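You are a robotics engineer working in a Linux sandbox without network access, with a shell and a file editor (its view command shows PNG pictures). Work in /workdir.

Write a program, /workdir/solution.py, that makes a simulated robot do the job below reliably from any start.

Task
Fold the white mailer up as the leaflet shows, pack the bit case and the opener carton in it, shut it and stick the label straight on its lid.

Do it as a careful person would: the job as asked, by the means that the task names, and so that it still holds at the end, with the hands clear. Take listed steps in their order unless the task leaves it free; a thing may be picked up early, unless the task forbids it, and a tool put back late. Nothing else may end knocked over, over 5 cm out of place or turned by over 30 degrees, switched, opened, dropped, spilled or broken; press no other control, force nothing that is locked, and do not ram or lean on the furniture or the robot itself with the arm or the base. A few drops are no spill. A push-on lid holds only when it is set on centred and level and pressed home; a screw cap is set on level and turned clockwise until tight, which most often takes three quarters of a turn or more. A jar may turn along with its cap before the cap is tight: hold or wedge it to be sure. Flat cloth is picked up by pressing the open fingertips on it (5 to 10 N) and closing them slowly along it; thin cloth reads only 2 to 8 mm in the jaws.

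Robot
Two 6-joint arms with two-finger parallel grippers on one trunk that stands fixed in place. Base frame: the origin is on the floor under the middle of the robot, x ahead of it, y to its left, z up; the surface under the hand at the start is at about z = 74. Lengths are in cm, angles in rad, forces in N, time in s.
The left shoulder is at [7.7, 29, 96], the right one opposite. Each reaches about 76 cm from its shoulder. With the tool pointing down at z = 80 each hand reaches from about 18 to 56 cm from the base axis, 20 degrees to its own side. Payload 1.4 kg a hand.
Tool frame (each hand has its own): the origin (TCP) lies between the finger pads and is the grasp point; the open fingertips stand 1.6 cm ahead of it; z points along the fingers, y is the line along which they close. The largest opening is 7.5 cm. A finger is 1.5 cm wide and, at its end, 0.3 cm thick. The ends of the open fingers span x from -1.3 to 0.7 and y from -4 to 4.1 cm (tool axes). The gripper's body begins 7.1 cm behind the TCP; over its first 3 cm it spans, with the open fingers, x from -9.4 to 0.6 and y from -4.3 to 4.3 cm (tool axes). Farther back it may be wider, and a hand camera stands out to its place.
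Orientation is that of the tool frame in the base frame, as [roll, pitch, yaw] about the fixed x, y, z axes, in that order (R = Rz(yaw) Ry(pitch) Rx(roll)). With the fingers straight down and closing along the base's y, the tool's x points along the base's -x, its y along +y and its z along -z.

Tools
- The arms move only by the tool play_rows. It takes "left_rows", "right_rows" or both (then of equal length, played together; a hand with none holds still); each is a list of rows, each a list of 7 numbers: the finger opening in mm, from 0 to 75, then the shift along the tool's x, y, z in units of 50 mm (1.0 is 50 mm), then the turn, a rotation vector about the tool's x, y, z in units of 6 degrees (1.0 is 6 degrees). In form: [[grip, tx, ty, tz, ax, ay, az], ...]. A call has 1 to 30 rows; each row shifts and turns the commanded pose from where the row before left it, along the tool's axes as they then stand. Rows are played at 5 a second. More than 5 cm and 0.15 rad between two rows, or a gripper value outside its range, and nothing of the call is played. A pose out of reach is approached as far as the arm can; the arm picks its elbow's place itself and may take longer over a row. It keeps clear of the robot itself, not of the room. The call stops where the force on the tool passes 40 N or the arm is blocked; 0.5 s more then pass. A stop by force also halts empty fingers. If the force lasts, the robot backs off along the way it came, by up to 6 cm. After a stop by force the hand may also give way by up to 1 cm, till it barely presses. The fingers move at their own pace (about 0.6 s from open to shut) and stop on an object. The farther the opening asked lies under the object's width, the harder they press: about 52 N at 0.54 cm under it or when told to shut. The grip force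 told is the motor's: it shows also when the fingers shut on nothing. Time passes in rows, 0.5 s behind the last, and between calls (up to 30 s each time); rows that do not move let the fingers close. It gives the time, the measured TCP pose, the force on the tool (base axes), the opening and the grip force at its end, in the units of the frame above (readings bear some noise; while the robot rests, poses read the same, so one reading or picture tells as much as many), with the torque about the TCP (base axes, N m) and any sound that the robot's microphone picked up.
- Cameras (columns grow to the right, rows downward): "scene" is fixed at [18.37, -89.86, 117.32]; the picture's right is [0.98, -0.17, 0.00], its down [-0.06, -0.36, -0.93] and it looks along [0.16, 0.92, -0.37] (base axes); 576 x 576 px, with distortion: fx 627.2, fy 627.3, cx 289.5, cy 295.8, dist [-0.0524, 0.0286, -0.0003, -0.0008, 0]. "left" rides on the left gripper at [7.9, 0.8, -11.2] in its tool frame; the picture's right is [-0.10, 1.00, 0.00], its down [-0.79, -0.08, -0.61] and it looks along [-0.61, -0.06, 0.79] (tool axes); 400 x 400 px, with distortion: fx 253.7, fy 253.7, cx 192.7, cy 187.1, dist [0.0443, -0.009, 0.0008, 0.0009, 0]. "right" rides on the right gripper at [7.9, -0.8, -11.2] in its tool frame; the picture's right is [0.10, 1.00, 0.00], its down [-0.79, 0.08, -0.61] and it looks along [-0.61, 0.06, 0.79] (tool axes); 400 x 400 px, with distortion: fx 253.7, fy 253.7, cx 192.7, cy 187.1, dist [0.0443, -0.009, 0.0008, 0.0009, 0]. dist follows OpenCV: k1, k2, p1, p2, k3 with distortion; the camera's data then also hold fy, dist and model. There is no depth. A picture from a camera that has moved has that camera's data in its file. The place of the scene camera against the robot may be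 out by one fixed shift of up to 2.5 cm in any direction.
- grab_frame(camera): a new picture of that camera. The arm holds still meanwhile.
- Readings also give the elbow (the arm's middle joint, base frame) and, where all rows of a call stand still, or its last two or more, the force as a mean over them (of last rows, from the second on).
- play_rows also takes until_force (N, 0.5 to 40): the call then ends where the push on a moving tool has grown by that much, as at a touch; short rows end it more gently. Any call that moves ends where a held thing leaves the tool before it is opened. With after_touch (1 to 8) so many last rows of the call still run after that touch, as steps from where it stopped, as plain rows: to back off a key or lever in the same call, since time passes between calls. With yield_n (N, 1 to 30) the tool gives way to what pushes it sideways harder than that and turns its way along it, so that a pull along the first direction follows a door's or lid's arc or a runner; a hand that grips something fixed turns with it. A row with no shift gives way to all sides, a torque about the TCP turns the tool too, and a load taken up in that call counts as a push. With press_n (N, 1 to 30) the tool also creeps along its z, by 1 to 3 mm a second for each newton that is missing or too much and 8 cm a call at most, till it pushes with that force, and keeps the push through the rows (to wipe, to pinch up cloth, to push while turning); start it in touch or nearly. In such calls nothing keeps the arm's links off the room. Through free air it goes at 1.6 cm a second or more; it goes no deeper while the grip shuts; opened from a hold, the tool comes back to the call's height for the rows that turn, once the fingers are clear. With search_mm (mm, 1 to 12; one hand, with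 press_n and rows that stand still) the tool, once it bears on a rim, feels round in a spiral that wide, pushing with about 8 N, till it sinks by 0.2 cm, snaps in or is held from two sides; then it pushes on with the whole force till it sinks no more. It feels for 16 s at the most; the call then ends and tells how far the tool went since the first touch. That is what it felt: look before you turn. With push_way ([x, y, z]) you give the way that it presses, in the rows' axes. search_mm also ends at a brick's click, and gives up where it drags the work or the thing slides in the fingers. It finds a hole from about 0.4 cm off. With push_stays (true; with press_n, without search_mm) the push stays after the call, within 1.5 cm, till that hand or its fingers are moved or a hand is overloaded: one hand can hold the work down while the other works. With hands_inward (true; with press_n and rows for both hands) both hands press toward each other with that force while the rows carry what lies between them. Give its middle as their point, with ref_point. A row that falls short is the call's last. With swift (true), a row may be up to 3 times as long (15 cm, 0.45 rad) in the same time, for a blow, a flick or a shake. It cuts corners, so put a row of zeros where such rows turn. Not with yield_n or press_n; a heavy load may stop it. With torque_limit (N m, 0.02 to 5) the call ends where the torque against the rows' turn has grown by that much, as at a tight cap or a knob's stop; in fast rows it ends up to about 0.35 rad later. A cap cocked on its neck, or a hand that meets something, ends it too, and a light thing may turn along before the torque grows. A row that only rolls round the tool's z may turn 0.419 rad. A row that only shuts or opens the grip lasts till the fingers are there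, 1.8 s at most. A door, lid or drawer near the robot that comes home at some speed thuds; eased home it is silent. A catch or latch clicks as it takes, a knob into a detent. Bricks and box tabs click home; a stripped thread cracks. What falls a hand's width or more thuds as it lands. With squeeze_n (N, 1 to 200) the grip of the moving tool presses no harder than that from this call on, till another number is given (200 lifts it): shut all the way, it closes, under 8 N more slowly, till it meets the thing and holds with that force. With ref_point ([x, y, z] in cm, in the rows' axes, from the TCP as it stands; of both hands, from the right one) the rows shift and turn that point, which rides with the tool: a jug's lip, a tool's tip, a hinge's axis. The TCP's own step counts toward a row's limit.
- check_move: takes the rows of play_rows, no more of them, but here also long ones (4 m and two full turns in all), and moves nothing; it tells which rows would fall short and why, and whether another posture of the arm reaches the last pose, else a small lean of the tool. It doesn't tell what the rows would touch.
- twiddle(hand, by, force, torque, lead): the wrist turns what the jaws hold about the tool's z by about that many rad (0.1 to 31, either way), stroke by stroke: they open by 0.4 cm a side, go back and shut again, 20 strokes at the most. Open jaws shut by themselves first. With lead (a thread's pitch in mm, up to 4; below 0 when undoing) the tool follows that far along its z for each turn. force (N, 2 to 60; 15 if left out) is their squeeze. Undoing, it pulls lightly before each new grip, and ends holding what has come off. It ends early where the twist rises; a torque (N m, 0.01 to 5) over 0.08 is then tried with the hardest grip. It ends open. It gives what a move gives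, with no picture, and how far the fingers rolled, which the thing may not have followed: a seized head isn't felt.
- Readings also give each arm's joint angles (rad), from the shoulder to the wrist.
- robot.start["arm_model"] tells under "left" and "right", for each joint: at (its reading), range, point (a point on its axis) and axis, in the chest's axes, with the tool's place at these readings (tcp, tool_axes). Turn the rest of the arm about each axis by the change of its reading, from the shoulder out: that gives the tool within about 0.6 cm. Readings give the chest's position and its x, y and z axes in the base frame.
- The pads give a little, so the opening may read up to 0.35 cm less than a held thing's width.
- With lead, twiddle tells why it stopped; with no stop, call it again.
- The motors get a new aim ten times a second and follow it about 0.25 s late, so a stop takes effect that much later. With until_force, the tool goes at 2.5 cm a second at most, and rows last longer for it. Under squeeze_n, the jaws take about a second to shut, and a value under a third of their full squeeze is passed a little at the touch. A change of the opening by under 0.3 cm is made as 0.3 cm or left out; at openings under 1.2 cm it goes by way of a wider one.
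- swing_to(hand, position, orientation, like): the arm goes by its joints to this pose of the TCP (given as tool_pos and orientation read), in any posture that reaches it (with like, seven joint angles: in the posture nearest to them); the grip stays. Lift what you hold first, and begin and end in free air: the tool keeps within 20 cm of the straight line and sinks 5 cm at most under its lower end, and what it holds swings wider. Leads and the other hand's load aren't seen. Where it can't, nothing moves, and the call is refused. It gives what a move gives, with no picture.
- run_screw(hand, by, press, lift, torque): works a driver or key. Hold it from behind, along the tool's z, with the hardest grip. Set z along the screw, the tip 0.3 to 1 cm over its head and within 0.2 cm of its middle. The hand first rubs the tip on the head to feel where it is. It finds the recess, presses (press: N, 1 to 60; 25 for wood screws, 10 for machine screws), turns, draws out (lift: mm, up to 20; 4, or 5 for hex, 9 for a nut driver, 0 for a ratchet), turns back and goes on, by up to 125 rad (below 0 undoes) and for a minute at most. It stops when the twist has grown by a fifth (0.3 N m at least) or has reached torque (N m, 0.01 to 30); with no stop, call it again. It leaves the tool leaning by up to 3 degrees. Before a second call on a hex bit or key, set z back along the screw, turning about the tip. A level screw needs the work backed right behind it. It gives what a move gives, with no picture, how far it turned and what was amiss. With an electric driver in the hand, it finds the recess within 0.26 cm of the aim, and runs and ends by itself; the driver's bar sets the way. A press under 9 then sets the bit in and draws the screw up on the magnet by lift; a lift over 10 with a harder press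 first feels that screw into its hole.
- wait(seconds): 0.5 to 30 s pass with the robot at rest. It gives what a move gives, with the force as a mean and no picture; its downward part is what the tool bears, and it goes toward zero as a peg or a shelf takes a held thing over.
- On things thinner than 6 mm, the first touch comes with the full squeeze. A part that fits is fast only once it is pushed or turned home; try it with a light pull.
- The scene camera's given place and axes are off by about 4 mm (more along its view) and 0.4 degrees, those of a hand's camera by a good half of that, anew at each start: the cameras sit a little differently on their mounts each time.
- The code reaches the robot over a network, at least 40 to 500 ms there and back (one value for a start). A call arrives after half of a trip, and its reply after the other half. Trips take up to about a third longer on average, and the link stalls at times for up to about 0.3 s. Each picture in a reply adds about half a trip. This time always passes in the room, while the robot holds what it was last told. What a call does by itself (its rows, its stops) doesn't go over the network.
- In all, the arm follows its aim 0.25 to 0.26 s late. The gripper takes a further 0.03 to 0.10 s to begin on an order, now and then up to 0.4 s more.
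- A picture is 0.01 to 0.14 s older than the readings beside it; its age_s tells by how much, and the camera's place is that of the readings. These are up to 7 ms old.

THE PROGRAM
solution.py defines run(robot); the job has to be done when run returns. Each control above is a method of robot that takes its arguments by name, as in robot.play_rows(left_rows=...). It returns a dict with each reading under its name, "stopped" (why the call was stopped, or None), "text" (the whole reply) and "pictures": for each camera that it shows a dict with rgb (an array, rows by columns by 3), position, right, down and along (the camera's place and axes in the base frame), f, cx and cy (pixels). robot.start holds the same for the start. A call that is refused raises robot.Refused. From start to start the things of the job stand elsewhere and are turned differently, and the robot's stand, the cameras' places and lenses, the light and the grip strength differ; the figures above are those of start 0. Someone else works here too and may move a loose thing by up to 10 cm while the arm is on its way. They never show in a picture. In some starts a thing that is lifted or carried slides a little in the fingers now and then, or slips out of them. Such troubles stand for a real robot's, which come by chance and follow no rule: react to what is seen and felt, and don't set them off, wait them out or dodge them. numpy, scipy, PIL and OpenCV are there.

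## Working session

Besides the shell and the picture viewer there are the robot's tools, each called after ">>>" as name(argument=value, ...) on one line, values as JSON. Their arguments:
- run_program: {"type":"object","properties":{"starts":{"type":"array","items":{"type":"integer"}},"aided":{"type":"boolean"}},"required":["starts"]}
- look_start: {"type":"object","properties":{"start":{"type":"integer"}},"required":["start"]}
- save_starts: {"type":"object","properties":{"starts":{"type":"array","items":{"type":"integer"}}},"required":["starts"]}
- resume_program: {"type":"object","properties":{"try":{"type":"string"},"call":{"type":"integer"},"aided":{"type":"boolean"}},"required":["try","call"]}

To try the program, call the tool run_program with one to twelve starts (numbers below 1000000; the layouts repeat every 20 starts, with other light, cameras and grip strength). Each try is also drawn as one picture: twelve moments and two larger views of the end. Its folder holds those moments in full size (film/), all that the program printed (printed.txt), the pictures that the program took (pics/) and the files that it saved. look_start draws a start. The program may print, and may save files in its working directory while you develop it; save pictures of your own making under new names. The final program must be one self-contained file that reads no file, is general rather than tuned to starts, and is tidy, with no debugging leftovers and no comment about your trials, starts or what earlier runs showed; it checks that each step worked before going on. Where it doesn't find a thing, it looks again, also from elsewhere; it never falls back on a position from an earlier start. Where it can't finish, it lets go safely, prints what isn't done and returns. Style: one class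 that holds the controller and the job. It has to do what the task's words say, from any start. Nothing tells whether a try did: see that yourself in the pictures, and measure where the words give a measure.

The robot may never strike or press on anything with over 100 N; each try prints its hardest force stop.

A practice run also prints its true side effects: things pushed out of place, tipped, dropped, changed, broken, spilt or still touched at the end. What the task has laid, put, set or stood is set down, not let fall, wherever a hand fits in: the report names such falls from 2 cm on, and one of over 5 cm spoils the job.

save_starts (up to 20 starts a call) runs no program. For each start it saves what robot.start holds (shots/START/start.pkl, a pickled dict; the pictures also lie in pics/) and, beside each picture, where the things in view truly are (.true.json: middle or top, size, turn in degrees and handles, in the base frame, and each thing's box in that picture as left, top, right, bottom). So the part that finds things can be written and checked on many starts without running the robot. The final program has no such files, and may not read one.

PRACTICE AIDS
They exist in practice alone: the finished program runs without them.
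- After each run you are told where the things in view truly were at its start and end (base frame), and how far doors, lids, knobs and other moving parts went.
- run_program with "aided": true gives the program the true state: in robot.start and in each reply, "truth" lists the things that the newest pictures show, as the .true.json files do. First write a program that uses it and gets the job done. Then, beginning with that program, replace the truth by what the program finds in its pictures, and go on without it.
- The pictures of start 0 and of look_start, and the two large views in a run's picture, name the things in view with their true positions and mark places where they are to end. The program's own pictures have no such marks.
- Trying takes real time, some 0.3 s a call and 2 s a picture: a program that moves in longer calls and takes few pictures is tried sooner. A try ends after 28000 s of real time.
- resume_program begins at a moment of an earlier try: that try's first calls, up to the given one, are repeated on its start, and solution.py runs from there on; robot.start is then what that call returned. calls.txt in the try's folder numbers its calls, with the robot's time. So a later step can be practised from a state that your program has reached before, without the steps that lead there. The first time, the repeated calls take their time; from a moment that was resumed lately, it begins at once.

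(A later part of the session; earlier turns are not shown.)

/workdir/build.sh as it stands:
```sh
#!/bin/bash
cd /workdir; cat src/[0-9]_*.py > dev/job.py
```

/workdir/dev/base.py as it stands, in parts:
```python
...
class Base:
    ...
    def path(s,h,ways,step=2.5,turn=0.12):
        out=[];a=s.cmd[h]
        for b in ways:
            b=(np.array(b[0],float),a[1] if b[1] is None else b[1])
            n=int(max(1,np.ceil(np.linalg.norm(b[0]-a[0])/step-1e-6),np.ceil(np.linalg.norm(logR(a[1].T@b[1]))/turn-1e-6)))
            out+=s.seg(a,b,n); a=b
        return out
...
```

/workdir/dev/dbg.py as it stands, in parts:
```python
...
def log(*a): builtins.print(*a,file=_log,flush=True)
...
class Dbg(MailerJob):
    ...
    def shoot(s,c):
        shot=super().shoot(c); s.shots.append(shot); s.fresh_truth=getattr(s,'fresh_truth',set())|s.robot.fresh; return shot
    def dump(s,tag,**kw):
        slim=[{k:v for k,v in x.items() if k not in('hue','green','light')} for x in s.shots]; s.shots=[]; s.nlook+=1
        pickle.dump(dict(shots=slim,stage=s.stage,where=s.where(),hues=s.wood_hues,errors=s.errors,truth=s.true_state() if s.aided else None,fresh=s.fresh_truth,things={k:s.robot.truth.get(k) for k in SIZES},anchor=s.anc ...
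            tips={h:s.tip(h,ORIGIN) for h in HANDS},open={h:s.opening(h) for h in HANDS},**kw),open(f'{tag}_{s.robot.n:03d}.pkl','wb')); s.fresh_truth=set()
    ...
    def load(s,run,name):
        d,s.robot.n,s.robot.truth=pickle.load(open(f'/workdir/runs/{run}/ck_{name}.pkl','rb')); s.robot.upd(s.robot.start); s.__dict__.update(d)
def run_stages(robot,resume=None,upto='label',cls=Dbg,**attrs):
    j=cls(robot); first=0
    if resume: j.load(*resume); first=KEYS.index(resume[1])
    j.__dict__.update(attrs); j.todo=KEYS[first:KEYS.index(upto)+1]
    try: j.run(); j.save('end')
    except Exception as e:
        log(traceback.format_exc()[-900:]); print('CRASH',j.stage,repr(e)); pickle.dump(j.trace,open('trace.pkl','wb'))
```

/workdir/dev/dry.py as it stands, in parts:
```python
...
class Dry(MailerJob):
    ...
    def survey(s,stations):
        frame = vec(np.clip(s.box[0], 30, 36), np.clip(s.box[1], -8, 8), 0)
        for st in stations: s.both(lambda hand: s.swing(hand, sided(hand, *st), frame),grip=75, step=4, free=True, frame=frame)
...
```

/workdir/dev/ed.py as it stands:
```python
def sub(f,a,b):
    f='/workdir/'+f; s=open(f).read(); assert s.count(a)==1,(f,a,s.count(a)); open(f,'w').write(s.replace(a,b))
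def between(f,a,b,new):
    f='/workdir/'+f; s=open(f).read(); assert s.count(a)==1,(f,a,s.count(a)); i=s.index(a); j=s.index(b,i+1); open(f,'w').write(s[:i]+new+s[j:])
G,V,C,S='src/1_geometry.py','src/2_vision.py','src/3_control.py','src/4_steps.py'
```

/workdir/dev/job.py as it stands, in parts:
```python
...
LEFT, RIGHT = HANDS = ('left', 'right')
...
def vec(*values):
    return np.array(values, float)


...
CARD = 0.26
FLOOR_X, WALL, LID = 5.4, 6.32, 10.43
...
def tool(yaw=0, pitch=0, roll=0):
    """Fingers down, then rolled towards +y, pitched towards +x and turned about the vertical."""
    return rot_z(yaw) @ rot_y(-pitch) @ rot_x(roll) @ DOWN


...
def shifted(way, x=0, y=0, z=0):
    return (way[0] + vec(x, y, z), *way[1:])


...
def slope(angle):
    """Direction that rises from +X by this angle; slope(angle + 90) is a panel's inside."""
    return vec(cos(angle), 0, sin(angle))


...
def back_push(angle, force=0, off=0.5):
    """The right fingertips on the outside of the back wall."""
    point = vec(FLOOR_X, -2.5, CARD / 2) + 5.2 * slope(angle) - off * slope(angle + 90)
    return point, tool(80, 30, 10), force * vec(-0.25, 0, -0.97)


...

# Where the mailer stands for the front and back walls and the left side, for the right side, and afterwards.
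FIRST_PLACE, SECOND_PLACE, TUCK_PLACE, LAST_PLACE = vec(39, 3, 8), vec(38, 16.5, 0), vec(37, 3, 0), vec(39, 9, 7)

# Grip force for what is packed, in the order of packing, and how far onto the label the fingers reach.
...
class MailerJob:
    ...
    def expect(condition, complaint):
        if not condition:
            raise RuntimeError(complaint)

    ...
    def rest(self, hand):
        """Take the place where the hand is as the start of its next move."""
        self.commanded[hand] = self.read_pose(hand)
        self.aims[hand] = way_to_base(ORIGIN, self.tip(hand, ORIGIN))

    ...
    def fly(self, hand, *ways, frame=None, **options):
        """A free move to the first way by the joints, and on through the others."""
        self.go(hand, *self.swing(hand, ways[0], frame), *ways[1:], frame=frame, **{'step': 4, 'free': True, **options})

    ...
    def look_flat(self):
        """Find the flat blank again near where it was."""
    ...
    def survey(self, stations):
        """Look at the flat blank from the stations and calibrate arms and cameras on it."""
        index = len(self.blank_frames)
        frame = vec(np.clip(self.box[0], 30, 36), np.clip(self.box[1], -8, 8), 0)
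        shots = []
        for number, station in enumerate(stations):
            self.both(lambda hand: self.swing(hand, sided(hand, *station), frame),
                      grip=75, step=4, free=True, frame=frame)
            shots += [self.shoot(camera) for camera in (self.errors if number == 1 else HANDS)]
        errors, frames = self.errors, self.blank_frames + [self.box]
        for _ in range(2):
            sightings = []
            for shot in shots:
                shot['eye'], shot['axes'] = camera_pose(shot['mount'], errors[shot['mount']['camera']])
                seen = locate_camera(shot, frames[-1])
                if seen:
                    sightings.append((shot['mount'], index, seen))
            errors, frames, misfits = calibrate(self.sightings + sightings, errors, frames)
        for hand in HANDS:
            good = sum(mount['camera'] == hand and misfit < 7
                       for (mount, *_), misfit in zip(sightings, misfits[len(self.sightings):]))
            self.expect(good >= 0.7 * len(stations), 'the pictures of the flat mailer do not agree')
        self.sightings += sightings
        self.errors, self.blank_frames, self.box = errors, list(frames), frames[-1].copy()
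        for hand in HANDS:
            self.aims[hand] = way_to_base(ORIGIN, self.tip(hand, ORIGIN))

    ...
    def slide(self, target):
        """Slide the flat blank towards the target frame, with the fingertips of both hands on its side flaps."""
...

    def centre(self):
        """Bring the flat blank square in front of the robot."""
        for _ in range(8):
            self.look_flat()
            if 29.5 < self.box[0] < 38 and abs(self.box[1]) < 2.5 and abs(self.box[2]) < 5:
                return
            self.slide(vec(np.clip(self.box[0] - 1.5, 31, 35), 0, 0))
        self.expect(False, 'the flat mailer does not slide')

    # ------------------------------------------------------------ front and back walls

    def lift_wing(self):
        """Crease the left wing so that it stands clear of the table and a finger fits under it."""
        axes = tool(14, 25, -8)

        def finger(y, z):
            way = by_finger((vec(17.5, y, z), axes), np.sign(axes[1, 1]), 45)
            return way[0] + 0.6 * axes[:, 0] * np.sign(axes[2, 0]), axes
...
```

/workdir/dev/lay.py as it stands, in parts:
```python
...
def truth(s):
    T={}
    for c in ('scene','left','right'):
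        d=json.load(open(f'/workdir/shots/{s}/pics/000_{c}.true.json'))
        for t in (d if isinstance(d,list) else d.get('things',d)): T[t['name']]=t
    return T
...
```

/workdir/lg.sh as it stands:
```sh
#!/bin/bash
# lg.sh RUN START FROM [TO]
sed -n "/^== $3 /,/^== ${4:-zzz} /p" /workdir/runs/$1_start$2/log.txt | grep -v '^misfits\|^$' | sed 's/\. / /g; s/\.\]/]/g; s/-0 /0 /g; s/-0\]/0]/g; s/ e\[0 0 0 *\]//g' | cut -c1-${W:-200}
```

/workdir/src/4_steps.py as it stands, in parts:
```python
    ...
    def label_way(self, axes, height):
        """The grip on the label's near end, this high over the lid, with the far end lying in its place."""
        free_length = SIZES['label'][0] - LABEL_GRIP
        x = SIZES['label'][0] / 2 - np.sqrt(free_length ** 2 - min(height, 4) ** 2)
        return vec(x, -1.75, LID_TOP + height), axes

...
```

```bash
cd /workdir/dev && python3 - <<'E'
from ed import *
between(S,"    def centre(self","    # ------------------------------------------------------------ front and back",'''    def centre(self):
        """Bring the flat blank square in front of the robot, and near, so that its far end is clear of the leaflet."""
        for _ in range(10):
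            self.look_flat()
            if (np.abs(self.box - FLAT_PLACE) < (0.9, 2, 4)).all():
                return
            self.slide(FLAT_PLACE)
        self.expect(False, 'the flat mailer does not slide')

''')
sub(C,"""# Where the mailer stands for the front and back walls and the left side, for the right side, and afterwards.
FIRST_PLACE, SECOND_PLACE, TUCK_PLACE, LAST_PLACE = vec(39, 3, 8), vec(38, 16.5, 0), vec(37, 3, 0), vec(39, 9, 7)
""","""# Where the mailer is put to raise its lid, to fold the walls and the left side, the right side, the tuck flap, the rest.
FLAT_PLACE, FIRST_PLACE, SECOND_PLACE = vec(28.3, 0, 0), vec(39, 3, 8), vec(38, 16.5, 0)
TUCK_PLACE, LAST_PLACE = vec(37, 3, 0), vec(39, 9, 7)
""")
sub(C,"frame = vec(np.clip(self.box[0], 30, 36),","frame = vec(np.clip(self.box[0], 32, 36),")
E
cd .. && ./build.sh && sed -i 's/frame = vec(np.clip(s.box\[0\], 30, 36)/frame = vec(np.clip(s.box[0], 32, 36)/' dev/dry.py && grep '^==' runs/104_start5/log.txt && cat > solution.py <<'E'
import sys; sys.path.insert(0,'/workdir/dev')
from dbg import run_stages
def run(robot): run_stages(robot,resume=('104_start5','square'),upto='front')
E
cd tmp; python3 ../dev/dry.py "[5,15]" front b | cut -c1-200; sed -n 1293p ../dev/job.py
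```

```text
== prepare call 0
== clear call 19
== square call 49
== back call 86
== end call 209
time 259 calls 114 {'prepare': 49, 'clear': 98, 'square': 128, 'back': 347, 'front': 148}
('prepare', 'reach') 2 7.3@5[l69:0/8j4] 7.8@15[l69:0/8j4]
('back', 'reach') 2 5.2@5[l1294:2/5j3] 5.2@15[l1294:2/5j3]
('front', 'plate') 2 1.2@5[r1325:12/13] 1.2@15[r1325:12/13]
('front', 'boxl1345') 2 1.3@5[l1345:8/9body] 1.3@15[l1345:8/9body]
        self.go(RIGHT, back_push(136), back_push(141, 12), step=1)
```

>>> resume_program(try="104_start5", call=49, aided=true)

```text
start 5: the program ran to its end; ended at 256 s after 135 calls; force stops 0; side effects: swap box front is still touched; picture: runs/107_start5/film.png
truly, at the start (base frame, cm): white mailer middle [28.5, -4.8, 74.1], turned -89.0 degrees; bit case middle [30.5, 33.0, 74.9], turned 9.0 degrees; white mailer inside top [28.9, -4.8, 74.3], turned -89.0 degrees; opener carton middle [42.2, 26.2, 74.9], turned 65.0 degrees; label middle [39.0, -30.0, 81.5], turned -103.0 degrees; white mailer right outer wall middle [28.7, -17.3, 74.1], turned to -0.0 degrees (shut 90.0, open 0.0); white mailer right back ear middle [37.1, -16.0, 74.1], turned to 0.0 degrees (shut 90.0, open 0.0); white mailer right wall top middle [28.8, -20.8, 74.1], turned to 0.0 degrees (shut 90.0, open 0.0); white mailer back wall middle [37.1, -4.6, 74.1], turned to -0.0 degrees (shut 90.0, open 0.0); white mailer right front ear middle [20.3, -16.3, 74.1], turned to -0.0 degrees (shut 90.0, open 0.0); white mailer right inner wall middle [28.8, -24.2, 74.1], turned to 0.0 degrees (shut 90.0, open 0.0); white mailer front wall middle [20.0, -4.9, 74.1], turned to 0.0 degrees (shut 90.0, open 0.0); white mailer right lid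 wing middle [45.6, -15.0, 74.1], turned to 0.0 degrees (shut 90.0, open 0.0); white mailer left inner wall middle [28.2, 14.6, 74.1], turned to 0.0 degrees (shut 90.0, open 0.0); white mailer left wall top middle [28.3, 11.2, 74.1], turned to 0.0 degrees (shut 90.0, open 0.0); white mailer lid middle [45.5, -4.5, 74.1], turned to -0.0 degrees (shut 90.0, open 0.0)
truly, at the end (base frame, cm): white mailer middle [41.1, 3.1, 74.1], turned -82.0 degrees; bit case middle [41.3, 39.0, 74.9], turned -1.0 degrees; white mailer inside top [41.5, 3.1, 74.3], turned -82.0 degrees; opener carton middle [55.2, 35.1, 74.9], turned 0.0 degrees; label middle [39.0, -30.0, 81.5], turned -103.0 degrees; white mailer right front ear middle [35.9, -8.7, 77.2], turned to -37.8 degrees (shut 90.0, open 0.0); white mailer front wall middle [35.9, 2.3, 77.3], turned to 92.4 degrees (shut 90.0, open 0.0); white mailer left lid wing middle [47.2, 14.5, 85.5], turned to 11.9 degrees (shut 90.0, open 0.0); white mailer right outer wall middle [42.8, -9.3, 74.1], turned to 0.0 degrees (shut 90.0, open 0.0); white mailer back wall middle [46.8, 3.9, 77.3], turned to 84.0 degrees (shut 90.0, open 0.0); white mailer right wall top middle [43.3, -12.8, 74.2], turned to 0.1 degrees (shut 90.0, open 0.0); white mailer right back ear middle [48.9, -7.3, 77.1], turned to -13.2 degrees (shut 90.0, open 0.0); white mailer left back ear middle [45.7, 15.1, 77.1], turned to -13.3 degrees (shut 90.0, open 0.0); white mailer left wall top middle [38.8, 18.9, 74.2], turned to 0.1 degrees (shut 90.0, open 0.0); white mailer left inner wall middle [38.4, 22.3, 74.2], turned to -0.0 degrees (shut 90.0, open 0.0); white mailer left front ear middle [32.9, 12.9, 77.2], turned to -37.8 degrees (shut 90.0, open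 0.0)
truly, parts that move: white mailer right outer wall turns from 90 (shut) to 0 (open) degrees: -0 at the start, -0 to 1.5 on the way, 0 at the end; white mailer right back ear turns from 90 (shut) to 0 (open) degrees: 0 at the start, -30.6 to 0 on the way, -13.2 at the end; white mailer right wall top turns from 90 (shut) to 0 (open) degrees: 0 at the start, 0 to 0.1 on the way, 0.1 at the end; white mailer back wall turns from 90 (shut) to 0 (open) degrees: -0 at the start, -0 to 149.1 on the way, 84 at the end; white mailer right front ear turns from 90 (shut) to 0 (open) degrees: -0 at the start, -69.5 to 1.3 on the way, -37.8 at the end; white mailer right inner wall turns from 90 (shut) to 0 (open) degrees: 0 at the start, 0 to 0 on the way, 0 at the end; white mailer front wall turns from 90 (shut) to 0 (open) degrees: 0 at the start, 0 to 158.4 on the way, 92.4 at the end; white mailer right lid wing turns from 90 (shut) to 0 (open) degrees: 0 at the start, 0 to 0 on the way, 0 at the end
```

```bash
cd /workdir && ./lg.sh 107 5 square | grep -v "square_blank\|slide\|look_flat\|^left\|^right\|lift_wing" | cut -c1-190 | head -48
```

```text
== square call 49
FLAT [28.7 -4.8  1 ] 
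FLAT [29  -1.5 -0.8] | box[0  0.1 0.1]
anchor (array([28.8, -1.4, -1.1]), array([28.8, -1.5, -0.9]))
== back call 86
FLAT [28.9 -1.5 -0.9] 
100 [128] raise_lid:1235 L[15.9 14.8 4.9] e[-0.2 0.1 0 ] F[-3 0 3] o7.5 
101 [131] raise_lid:1237 R[-3.5 -7.1 2.3] e[0 -0.1 0.1] F[1 0 2] o5.02 
102 [133] raise_lid:1237 R[-3.4 -6.8 0.5] e[0.1 0.2 0.3] F[-3 -4 8] o5.02 
103 [134] raise_lid:1237 R[-3.3 -7.1 0.3] e[0.2 -0.1 -0.2] F[1 3 9] o5.02 
104 [135] raise_lid:1237 R[-3.5 -7.3 0.2] e[0 -0.3 -0.3] F[-2 0 23] o5.02 
105 [138] raise_lid:1238 L[17.5 9 3.6] e[0 0.1 -0.1] F[-3 1 3] o7.5 | Lwing 17
106 [141] raise_lid:1239 L[10.9 9.3 10.3] e[0.6 0.3 -0.5] F[6 1 -3] o7.5 | back 32 lid 8 Lwing 39
107 [144] raise_lid:1240 
108 [147] raise_lid:1241 L[17.1 5.9 4.4] e[-0.1 0.1 -0.1] F[-2 1 2] o7.5 | back 12 lid 1 Lwing 19
109 [151] raise_lid:1242 L[1.1 6.6 12.1] e[0.7 0.1 -0.1] F[5 0 1] o7.5 | back 90 lid 8
110 [152] raise_lid:1244 L[2.3 6.6 12.3] e[0.6 0.1 0 ] F[-2 1 0] o5.02 | lid 6
111 [154] raise_lid:1244 L[3.4 6.5 12.4] e[0.5 0 0 ] F[-1 1 0] o2.52 | back 92
112 [155] raise_lid:1244 L[4.6 6.6 12.6] e[0.5 0.1 0 ] F[2 0 4] o0.2 | Lwing 5
113 [156] raise_lid:1246 L[4.2 6.6 12.4] e[0.5 0.1 -0.1] F[2 2 8] o0.2 | lid 8
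114 [159] raise_lid:1247 R[-5.5 -13 8.2] F[0 1 -2] o5.02 
115 [160] drag_blank:1262 R[-1 -21 15] F[-1 1 -3] o7.5 
116 [163] drag_blank:1266 L[2.9 6.4 12.4] e[-0.7 -0.1 -0.2] F[2 0 5] o0.2 | back 76 lid 19 box[-3.6 -0.3 -0.3]t1
117 [164] drag_blank:1269 R[-1.1 -21.2 15.1] e[-0.1 -0.2 0.1] F[-4 0 -1] o7.5 | box[0.8 1.4 2.6]t1
120 LOOK drag_blank:1270 [39.4 4.4 11.8] back76 lid19 w0.02 267/336 ERR [0.1 0.2 0.2] 
121 [166] drag_blank:1266 L[3.5 6.7 12.4] e[-0.2 0.2 -0.1] F[-1 2 3] o0.2 | back 79 box[-2.3  0.2  0.2]
122 [167] drag_blank:1269 R[-1 -21 15.1] e[0 0 0.1] F[-3 0 -1] o7.5 | box[1.2 0.5 0.4]
125 LOOK drag_blank:1270 [39.8 3.4 9.6] back79 w0.02 290/336 ERR [0 0 0.2] 
126 [169] drag_blank:1266 L[4 6.6 12.4] e[0.4 0.1 -0.1] F[4 1 5] o0.2 | back 81 lid 17 box[-1.3  0.2  0.1]
127 [170] drag_blank:1269 R[-1 -20.9 15 ] e[0 0.1 0 ] F[-1 -1 1] o7.5 | box[ 1   0  -0.3]
130 LOOK drag_blank:1270 [39.7 2.9 8.7] back82 w0.03 281/328 ERR [0 0 0] 
131 [173] fold_back_wall:1287 L[-3.6 6.4 8.9] e[0.2 -0.1 0.2] F[2 -1 5] o0.2 | back 132 lid 7 box[ 0.1 0  -0.4]
134 LOOK fold_back_wall:1289 [39.7 2.8 8.1] back133 lid5 w0.01 354/397 ERR [0 -0.1 -0.2] 
135 [176] fold_back_wall:1292 R[4.4 -2.5 6.6] e[-0.1 0 0 ] F[-7 -2 0] o0.0 
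136 [178] fold_back_wall:1293 R[2.4 -2.6 3 ] e[0.7 -0.1 -0.7] F[2 -1 5] o0.0 | back 136 lid 1 Lbe -2 Rbe -2
137 [180] fold_back_wall:1294 L[-4.1 6.4 8.1] e[0.7 -0.1 1.1] F[-14 12 12] o0.22 R[2.9 -2.9 1.3] e[2.1 -0.4 -1.3] F[9 -2 19] o0.0 | back 141 lid -1 Lbe -8 Rbe -8
138 [182] fold_back_wall:1296 | back 144 lid -5 Lbe -15 Rbe -15
139 [184] fold_back_wall:1297 L[-1.7 6.2 9.4] e[0.4 -0.3 0.6] F[-9 6 12] o0.2 | back 146 lid -37 Lbe -22 Rbe -22 box[ 0.2 -0.4 -1.6]
140 [189] fold_back_wall:1298 | back 148 lid -39 Lbe -28 Rbe -28
141 [190] fold_back_wall:1299 L[-3.7 6.1 8.2] e[0.3 -0.4 0.4] F[-1 4 5] o0.2 | lid -21 Lbe -31 Rbe -31
142 [192] fold_back_wall:1300 L[-2.4 6.2 9.6] e[-0.4 -0.3 -0.3] F[0 -2 0] o0.2 R[1.7 -3.1 2.8] e[0 -0.6 -1 ] F[0 0 -1] o0.0 | back 142 lid -27 Lbe -20 Rbe -20 box[-0.5 -0.6 -2.8]
143 [194] fold_back_wall:1302 R[2 -13.9 13.8] e[0 0.1 -0.2] F[4 1 1] o0.0 | Lbe -18 Rbe -18
144 [196] fold_back_wall:1303 L[6.8 6.3 12.2] e[0.1 -0.2 -0.1] F[-5 -1 3] o0.2 | back 95 lid -23 Lbe -13 Rbe -13 box[ 0.1 -0.5 -0.5]
145 [198] fold_back_wall:1304 L[6.7 6.4 12.3] e[0.1 -0.1 0 ] F[-4 0 0] o5.0 | back 86 lid -20 Lwing 12
146 [199] fold_back_wall:1306 R[-0.9 -20.9 15.1] e[0.1 0.1 0.1] F[5 1 0] o7.5 
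149 LOOK fold_back_wall:1307 [39.9 2.3 7.7] back86 lid-20 Rbe-14 w0.01 345/391 ERR [0 -0.2 0.1] Lbe-28
== front call 149
150 [200] take_lid:1257 L[7.9 6.5 12.3] e[0.1 0 0 ] F[-7 1 0] o5.0 | box[ 0   0.2 -0.1]
```

```bash
cd /workdir && cat > solution.py <<'E'
import sys; sys.path.insert(0,'/workdir/dev')
from dbg import *
import job
def back_push(angle, force=0, off=0.5):
    point = vec(FLOOR_X, -2.5, CARD / 2) + 5.2 * slope(angle) - off * slope(angle + 90)
    return point, tool(90, 22, 12) if off<2 else tool(80,30,10), force * vec(-0.25, 0, -0.97)
job.back_push=back_push
def run(robot): run_stages(robot,resume=('107_start5','back'),upto='back')
E
cat runs/107_start5/calls.txt | sed -n 84,88p | cut -c1-100
```

```text
84 97.8 s play_rows
85 97.9 s grab_frame
86 98.0 s grab_frame
87 105.6 s play_rows
88 105.6 s grab_frame
```

>>> resume_program(try="107_start5", call=86, aided=true)

```text
start 5: the program ran to its end; ended at 195 s after 63 calls; force stops 0; side effects: swap box flap is still touched; picture: runs/108_start5/film.png
truly, at the start (base frame, cm): white mailer middle [28.5, -4.8, 74.1], turned -89.0 degrees; bit case middle [30.5, 33.0, 74.9], turned 9.0 degrees; white mailer inside top [28.9, -4.8, 74.3], turned -89.0 degrees; opener carton middle [42.2, 26.2, 74.9], turned 65.0 degrees; label middle [39.0, -30.0, 81.5], turned -103.0 degrees; white mailer right outer wall middle [28.7, -17.3, 74.1], turned to -0.0 degrees (shut 90.0, open 0.0); white mailer right back ear middle [37.1, -16.0, 74.1], turned to 0.0 degrees (shut 90.0, open 0.0); white mailer right wall top middle [28.8, -20.8, 74.1], turned to 0.0 degrees (shut 90.0, open 0.0); white mailer back wall middle [37.1, -4.6, 74.1], turned to -0.0 degrees (shut 90.0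, open 0.0); white mailer right front ear middle [20.3, -16.3, 74.1], turned to -0.0 degrees (shut 90.0, open 0.0); white mailer right inner wall middle [28.8, -24.2, 74.1], turned to 0.0 degrees (shut 90.0, open 0.0); white mailer front wall middle [20.0, -4.9, 74.1], turned to 0.0 degrees (shut 90.0, open 0.0); white mailer right lid wing middle [45.6, -15.0, 74.1], turned to 0.0 degrees (shut 90.0, open 0.0); white mailer left inner wall middle [28.2, 14.6, 74.1], turned to 0.0 degrees (shut 90.0, open 0.0); white mailer left wall top middle [28.3, 11.2, 74.1], turned to 0.0 degrees (shut 90.0, open 0.0); white mailer lid middle [45.5, -4.5, 74.1], turned to -0.0 degrees (shut 90.0, open 0.0)
truly, at the end (base frame, cm): white mailer middle [40.3, 2.8, 74.1], turned -82.0 degrees; bit case middle [41.3, 39.0, 74.9], turned -1.0 degrees; white mailer inside top [40.7, 2.8, 74.3], turned -82.0 degrees; opener carton middle [55.2, 35.1, 74.9], turned 0.0 degrees; label middle [39.0, -30.0, 81.5], turned -103.0 degrees; white mailer left lid wing middle [45.7, 14.1, 85.4], turned to 10.9 degrees (shut 90.0, open 0.0); white mailer lid middle [47.5, 3.8, 85.2], turned to -28.9 degrees (shut 90.0, open 0.0); white mailer tuck flap middle [51.0, 4.3, 92.4], turned to 0.0 degrees (shut 90.0, open 0.0); white mailer left back ear middle [45.5, 14.4, 77.2], turned to -39.9 degrees (shut 90.0, open 0.0); white mailer back wall middle [45.5, 3.5, 77.3], turned to 93.3 degrees (shut 90.0, open 0.0); white mailer right lid wing middle [49.0, -6.6, 85.2], turned to 0.0 degrees (shut 90.0, open 0.0); white mailer left outer wall middle [38.5, 15.1, 74.2], turned to 0.1 degrees (shut 90.0, open 0.0); white mailer left wall top middle [38.0, 18.6, 74.2], turned to 0.2 degrees (shut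 90.0, open 0.0); white mailer right inner wall middle [43.0, -16.4, 74.2], turned to -0.0 degrees (shut 90.0, open 0.0); white mailer right wall top middle [42.5, -13.1, 74.2], turned to 0.0 degrees (shut 90.0, open 0.0); label feeder middle [43.2, -30.9, 77.7], turned -103.0 degrees
truly, parts that move: white mailer right outer wall turns from 90 (shut) to 0 (open) degrees: -0 at the start, -0 to 0.8 on the way, 0.2 at the end; white mailer right back ear turns from 90 (shut) to 0 (open) degrees: 0 at the start, -76.3 to 0 on the way, -39.9 at the end; white mailer right wall top turns from 90 (shut) to 0 (open) degrees: 0 at the start, 0 to 0 on the way, 0 at the end; white mailer back wall turns from 90 (shut) to 0 (open) degrees: -0 at the start, -0 to 162.1 on the way, 93.3 at the end; white mailer right front ear turns from 90 (shut) to 0 (open) degrees: -0 at the start, -0 to 1.4 on the way, 1.4 at the end; white mailer right inner wall turns from 90 (shut) to 0 (open) degrees: 0 at the start, 0 to 0 on the way, -0 at the end; white mailer front wall turns from 90 (shut) to 0 (open) degrees: 0 at the start, 0 to 0.1 on the way, 0 at the end; white mailer right lid wing turns from 90 (shut) to 0 (open) degrees: 0 at the start, 0 to 0 on the way, 0 at the end
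```

```bash
cd /workdir && ./lg.sh 108 5 back | grep "fold_back_wall" | cut -c1-190 | head -48
```

```text
131 [169] fold_back_wall:1287 L[-3.6 6.4 8.8] e[0.2 -0.1 0.2] F[2 -1 4] o0.2 | back 132 lid 6 box[ 0.1 -0.1 -0.5]
134 LOOK fold_back_wall:1289 [39.8 2.8 8.3] back133 lid5 w0.01 355/400 ERR [0 -0.1 0 ] 
135 [172] fold_back_wall:1292 R[4.3 -2.5 6.8] e[-0.1 0 0.1] F[-5 -2 0] o0.0 | box[0   0.1 0 ]
136 [174] fold_back_wall:1293 R[1.4 -2.4 3.4] e[-0.3 0.1 -0.3] F[-3 -2 11] o0.0 | back 138 lid -1 Lbe -4 Rbe -4
137 [176] fold_back_wall:1294 L[-4.4 6.5 7.7] e[0.4 0 0.8] F[-17 16 15] o0.2 R[0.5 -2.7 2 ] e[-0.3 -0.2 -0.6] F[8 -2 30] o0.0 | back 146 lid -8 Lbe -17 Rbe -17
138 [178] fold_back_wall:1296 | back 152 lid -15 Lbe -38 Rbe -38
139 [180] fold_back_wall:1297 L[-2.3 6.6 8.6] e[-0.2 0.1 -0.2] F[-2 -1 0] o0.2 | back 158 lid -51 Lbe -60 Rbe -60
140 [185] fold_back_wall:1298 | back 160 lid -54 Lbe -71 Lwing 3 Rbe -71 box[-0.2  0.1  0.6]
141 [186] fold_back_wall:1299 L[-4.4 6.6 7.3] e[-0.4 0.1 -0.5] F[0 0 1] o0.2 | back 162 lid -38 Lbe -76 Rbe -76
142 [188] fold_back_wall:1300 L[-2.5 6.6 9.2] e[-0.5 0.1 -0.6] F[-1 -2 0] o0.2 R[1 -2.7 3 ] e[-0.7 -0.2 -0.8] F[-5 0 1] o0.0 | back 148 lid -34 Lbe -43 Rbe -43 box[0 0 0]
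143 [190] fold_back_wall:1302 R[1.9 -13.8 13.8] e[-0.1 0.2 -0.2] F[5 0 -1] o0.0 
144 [192] fold_back_wall:1303 L[6.5 6.6 12.1] e[-0.1 0.1 -0.2] F[-5 -1 2] o0.2 | back 102 lid -30 Lbe -40 Rbe -40 box[ 0.5 -0.1 0 ]
145 [194] fold_back_wall:1304 L[6.6 6.5 12.1] e[-0.1 0 -0.3] F[3 -1 1] o5.0 | back 93 Lwing 11
146 [195] fold_back_wall:1306 R[-0.9 -20.9 15.1] e[0.1 0.1 0.1] F[2 2 0] o7.5 
149 LOOK fold_back_wall:1307 [40.3 2.7 8.4] Lwing15 w0.02 367/403 ERR [0 -0.1 0.1] Lwing+4
```

```bash
cd /workdir/dev && python3 - <<'E'
from ed import *
sub(G,"return point, tool(80, 30, 10), force","return point, tool(90, 22, 12) if off < 2 else tool(80, 30, 10), force")
E
cd .. && ./build.sh && cat > solution.py <<'E'
import sys; sys.path.insert(0,'/workdir/dev')
from dbg import *
class J(Dbg):
    def snap(self,tag):
        self.shots=[]
        for c in ('right','left','scene'): self.shoot(c)
        log(tag,self.robot.truth['label'],'label' in self.fresh_truth); self.dump(tag,box=self.box)
    def peel_label(self,label,axes):
        super().peel_label(label,axes); self.snap('peeled')
        self.fly(RIGHT, shifted(self.label_way(axes, 8),y=-13), step=2.5); self.snap('beside')
        self.fly(RIGHT, self.label_way(axes, 8), step=2.5); self.snap('over')
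    def label(self):
        super().label(); self.snap('done')
def run(robot): run_stages(robot,resume=('104_start1','shut'),cls=J)
E
```

```text
(no output)
```

>>> resume_program(try="104_start1", call=391, aided=true)

```text
start 1: the program ran to its end; ended at 675 s after 53 calls; force stops 1, the hardest at 44 N; side effects: none; picture: runs/109_start1/film.png
truly, at the start (base frame, cm): white mailer middle [26.0, -4.1, 74.1], turned -115.0 degrees; bit case middle [33.3, 34.1, 74.9], turned 139.0 degrees; white mailer inside top [26.4, -4.3, 74.3], turned -115.0 degrees; opener carton middle [43.6, 26.9, 74.9], turned 86.0 degrees; label middle [39.2, -40.0, 81.5], turned -74.0 degrees; white mailer left wall top middle [32.9, 10.3, 74.1], turned to 0.0 degrees (shut 90.0, open 0.0); white mailer left inner wall middle [34.4, 13.4, 74.1], turned to 0.0 degrees (shut 90.0, open 0.0); white mailer left outer wall middle [31.4, 7.2, 74.1], turned to -0.0 degrees (shut 90.0, open 0.0); white mailer left front ear middle [23.3, 9.8, 74.1], turned to -0.0 degrees (shut 90.0, open 0.0); white mailer left back ear middle [38.5, 2.5, 74.1], turned to 0.0 degrees (shut 90.0, open 0.0); white mailer right back ear middle [28.7, -18.0, 74.1], turned to 0.0 degrees (shut 90.0, open 0.0); white mailer back wall middle [33.8, -7.8, 74.1], turned to -0.0 degrees (shut 90.0, open 0.0); white mailer right lid wing middle [36.8, -20.9, 74.1], turned to 0.0 degrees (shut 90.0, open 0.0); white mailer right outer wall middle [20.7, -15.4, 74.1], turned to -0.0 degrees (shut 90.0, open 0.0); white mailer right wall top middle [19.2, -18.5, 74.1], turned to 0.0 degrees (shut 90.0, open 0.0); white mailer lid middle [41.3, -11.4, 74.1], turned to -0.0 degrees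 (shut 90.0, open 0.0)
truly, at the end (base frame, cm): white mailer middle [29.1, 8.0, 74.1], turned -83.0 degrees; label middle [29.2, 6.5, 80.4], turned -86.0 degrees; white mailer right wall top middle [30.1, -0.9, 80.5], turned to 80.7 degrees (shut 90.0, open 0.0); white mailer left wall top middle [28.1, 17.0, 80.5], turned to 78.6 degrees (shut 90.0, open 0.0); white mailer right outer wall middle [30.2, -1.2, 77.3], turned to 89.6 degrees (shut 90.0, open 0.0); white mailer right inner wall middle [30.1, -0.5, 77.5], turned to 98.6 degrees (shut 90.0, open 0.0); white mailer left outer wall middle [28.0, 17.3, 77.3], turned to 89.7 degrees (shut 90.0, open 0.0); white mailer left inner wall middle [28.1, 16.6, 77.5], turned to 100.7 degrees (shut 90.0, open 0.0); white mailer lid middle [29.1, 8.0, 80.2], turned to 91.3 degrees (shut 90.0, open 0.0); white mailer back wall middle [34.4, 8.7, 77.3], turned to 91.2 degrees (shut 90.0, open 0.0); white mailer front wall middle [23.6, 7.4, 77.3], turned to 88.1 degrees (shut 90.0, open 0.0); label feeder middle [43.3, -38.8, 77.7], turned -74.0 degrees; white mailer leaflet middle [70.5, -6.5, 87.3], turned -82.0 degrees
truly, parts that move: white mailer left wall top turns from 90 (shut) to 0 (open) degrees: 0 at the start, 0 to 80.8 on the way, 78.6 at the end; white mailer left inner wall turns from 90 (shut) to 0 (open) degrees: 0 at the start, 0 to 117.1 on the way, 100.7 at the end; white mailer left outer wall turns from 90 (shut) to 0 (open) degrees: -0 at the start, -0 to 90.4 on the way, 89.7 at the end; white mailer left front ear turns from 90 (shut) to 0 (open) degrees: -0 at the start, -72.3 to 138.2 on the way, 89.5 at the end; white mailer left back ear turns from 90 (shut) to 0 (open) degrees: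 0 at the start, -77.9 to 144.9 on the way, 89.5 at the end; white mailer right back ear turns from 90 (shut) to 0 (open) degrees: 0 at the start, -77.9 to 147.2 on the way, 89.5 at the end; white mailer back wall turns from 90 (shut) to 0 (open) degrees: -0 at the start, -0 to 162.7 on the way, 91.2 at the end; white mailer right lid wing turns from 90 (shut) to 0 (open) degrees: 0 at the start, 0 to 162.6 on the way, 95.2 at the end
```

```bash
cd /workdir && ./lg.sh 109 1 shut | cut -c1-190 | head -60
```

```text
== shut call 391
392 [583] lower_lid:1595 L[6 1.1 14.7] e[0 -0.1 -0.1] F[4 0 0] o0.0 R[1.9 -5.2 19.7] e[-0.2 0 0.1] F[-4 -1 0] o0.0 | box[ 0.1 -0.3  0.2]
393 [587] lower_lid:1599 R[-1.5 -0.9 15.4] e[0.2 0.3 0.1] F[4 1 2] o0.0 | lid 35 tuck 68
394 [589] lower_lid:1601 L[1.7 1.1 13.3] e[0.5 -0.1 0.2] F[4 0 0] o0.0 | lid 37 tuck 63
395 [590] lower_lid:1602 L[0.5 1.1 12.3] e[0.6 -0.1 0.3] F[5 -1 1] o0.0 R[-2.9 -1.1 14.1] e[0.1 0.1 -0.1] F[5 2 0] o0.0 | back 89 lid 45
396 [594] lower_lid:1606 L[0.4 1.2 12.3] e[0.5 0 0.2] F[3 1 0] o0.0 R[-4 -1.1 9.7] e[-0.4 0.1 0 ] F[0 0 2] o0.0 | tuck 108
397 [595] lower_lid:1610 L[0 1.2 11.9] e[0.5 0 0.2] F[5 0 1] o0.0 R[-4.1 -1.1 9 ] e[-0.5 0.1 -0.1] F[0 1 1] o0.0 | lid 49
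398 [596] lower_lid:1610 L[-0.5 1.1 11.3] e[0.4 -0.1 0.2] F[4 1 2] o0.0 R[-4.2 -1.2 8.4] e[-0.4 0 -0.2] F[-2 -1 3] o0.0 | lid 54
399 [597] lower_lid:1610 L[-0.8 1.1 10.8] e[0.4 -0.1 0.2] F[2 2 4] o0.0 R[-4.2 -1.3 7.8] e[-0.2 -0.1 -0.2] F[-2 0 1] o0.0 | lid 59
400 [598] lower_lid:1610 L[-1.5 1.1 10.2] e[0 -0.1 0.1] F[2 0 4] o0.0 R[-4.4 -1.4 7.5] e[-0.1 -0.2 -0.3] F[-1 0 0] o0.0 | lid 65 tuck 105
401 [599] lower_lid:1610 L[-1.9 1.1 9.7] e[-0.1 -0.1 0.1] F[1 0 4] o0.0 R[-4.6 -1.3 7.5] e[0.1 -0.1 -0.2] F[-1 1 -1] o0.0 | lid 69 tuck 102
402 [602] lower_lid:1612 R[-7.1 -7.8 12.3] e[0.9 0.2 0.3] F[3 3 -2] o0.0 
403 [604] lower_lid:1613 L[-3.2 2 6.3] e[-0.8 0.8 -0.8] F[-1 2 14] o0.0 | lid 93 tuck 87
404 [611] lower_lid:1614 
405 [614] lower_lid:1615 L[0.2 1.6 12.4] e[-0.8 0.4 -0.6] F[-4 0 1] o0.0 
406 [616] shut:1621 L[-1.6 21.1 14.8] e[-0.6 0.1 -0.2] F[2 0 -1] o7.49 R[-0.4 -20.9 15.6] e[0.6 0.1 0.6] F[-5 -1 -1] o7.5 
409 LOOK shut:1622 [37.7 10.2 9.7] w0.08 228/310 ERR [0.1 0.3 -0.4] Lwing-8 Rwing-5
== label call 409
410 [620] label:1671 R[-5.4 -43.8 22 ] e[-0.1 0.2 0.1] F[-4 2 -2] o7.5 | box[-0.2 -0.3  0.4]
412 [621] label:1671 R[-8.3 -49.2 19.3] e[-0.1 0.1 -0.1] F[4 -2 1] o7.5 
found label [ 39.1 -39.7  18.4] error [0.06, 0.27] 2.6 pictures 2
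414 [626] peel_label:1645 R[-13.6 -50.3 8.3] e[-0.1 0.1 0 ] F[0 3 1] o3.01 
415 [627] peel_label:1646 R[-9.6 -49.8 7.4] e[-0.1 0 -0.1] F[-2 2 2] o3.01 
416 [628] peel_label:1647 R[-9.4 -49.8 8.1] e[0.1 0 0.6] F[-3 -1 5] o0.03 
417 [633] peel_label:1648 R[-9.4 -49.9 16.4] e[0.1 -0.1 -0.1] F[0 1 -1] o0.03 
peeled {'name': 'label', 'centre': [39.0, -39.9, 88.9], 'size': [5.8, 8.0, 0.0], 'yaw': -73.0, 'tilt': 34, 'foot_top_z': [86.7, 91.1]} True
421 [637] peel_label:10 R[-1.1 -14.9 14.3] e[0 -0.2 -0.1] F[-1 1 4] o0.02 
beside {'name': 'label', 'centre': [41.1, -4.3, 86.8], 'size': [5.8, 8.0, 0.0], 'yaw': -81.0, 'tilt': 34, 'foot_top_z': [84.6, 89.1]} True
425 [639] peel_label:11 R[-1 -1.7 14.5] e[0.2 0.1 0.1] F[0 -1 2] o0.03 
over {'name': 'label', 'centre': [39.0, 8.7, 87.1], 'size': [5.8, 8.0, 0.0], 'yaw': -81.0, 'tilt': 35, 'foot_top_z': [84.8, 89.4]} True
429 [641] stick_label:1656 R[-1.1 -1.8 14.4] e[0 0 -0.1] F[-1 0 0] o0.03 
430 [645] stick_label:1657 R[-2.3 -1.7 7.5] e[0.2 0 0.4] F[-2 -3 5] o0.02 
431 [647] stick_label:1658 L[2.2 -1.5 8.4] e[-0.6 0.3 -0.4] F[-3 2 1] o0.0 
432 [649] stick_label:1659 L[2.5 -1.5 6.6] e[-0.3 0.3 -0.2] F[-1 1 9] o0.0 
433 [650] stick_label:1661 R[-2 -1.7 8.1] e[0.4 0 0.5] F[1 1 -3] o1.22 
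434 [652] stick_label:1662 R[-5.5 -1.8 8 ] e[-0.1 0 -0.3] F[1 0 -1] o1.22 
435 [653] stick_label:1663 R[-5.2 -1.7 11.8] e[0.1 0 0.1] F[2 1 -3] o1.22 
436 [658] stick_label:1664 R[-1.2 -21.1 14.8] e[-0.2 -0.1 -0.2] F[2 0 -1] o7.49 
437 [661] stick_label:1666 L[-3.4 -1.5 7.4] e[-0.1 0.3 -0.3] F[1 0 -2] o0.0 | back 91 tuck 88 box[-0.2 -0.3 -1 ]
438 [666] stick_label:1666 L[-3.3 0.3 7.2] e[0 0.3 -0.4] F[0 0 -2] o0.0 
439 [671] stick_label:1666 L[-3.3 -3.3 7.4] e[0 0.2 -0.3] F[3 0 -1] o0.0 | box[-0.2 -0.3 -2.8]
440 [673] stick_label:1668 L[-0.4 10.2 14.5] e[-0.4 0.2 -0.3] F[-2 -1 -1] o0.0 
441 [674] label:1675 L[-0.9 20.8 15.1] e[0.1 -0.2 0.1] F[3 1 1] o7.5 
done {'name': 'label', 'centre': [29.2, 6.5, 80.4], 'size': [5.8, 8.0, 0.0], 'yaw': -86.0, 'tilt': 3, 'foot_top_z': [80.2, 80.6]} True
== end call 444
```

```bash
cd /workdir && cat > tmp/v.py <<'E'
import sys,pickle,glob; sys.path.insert(0,'/workdir/dev')
from job import *
rows=[]
for tag in ('peeled','beside','over','done'):
    d=pickle.load(open(glob.glob(f'/workdir/runs/109_start1/{tag}_*.pkl')[0],'rb'))
    rows.append(np.vstack([cv2.resize(s['rgb'],(360,360),interpolation=cv2.INTER_AREA) for s in d['shots']]))
cv2.imwrite('/workdir/tmp/lb.png',np.hstack(rows)[...,::-1])
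E
python3 tmp/v.py
```

```text
(no output)
```

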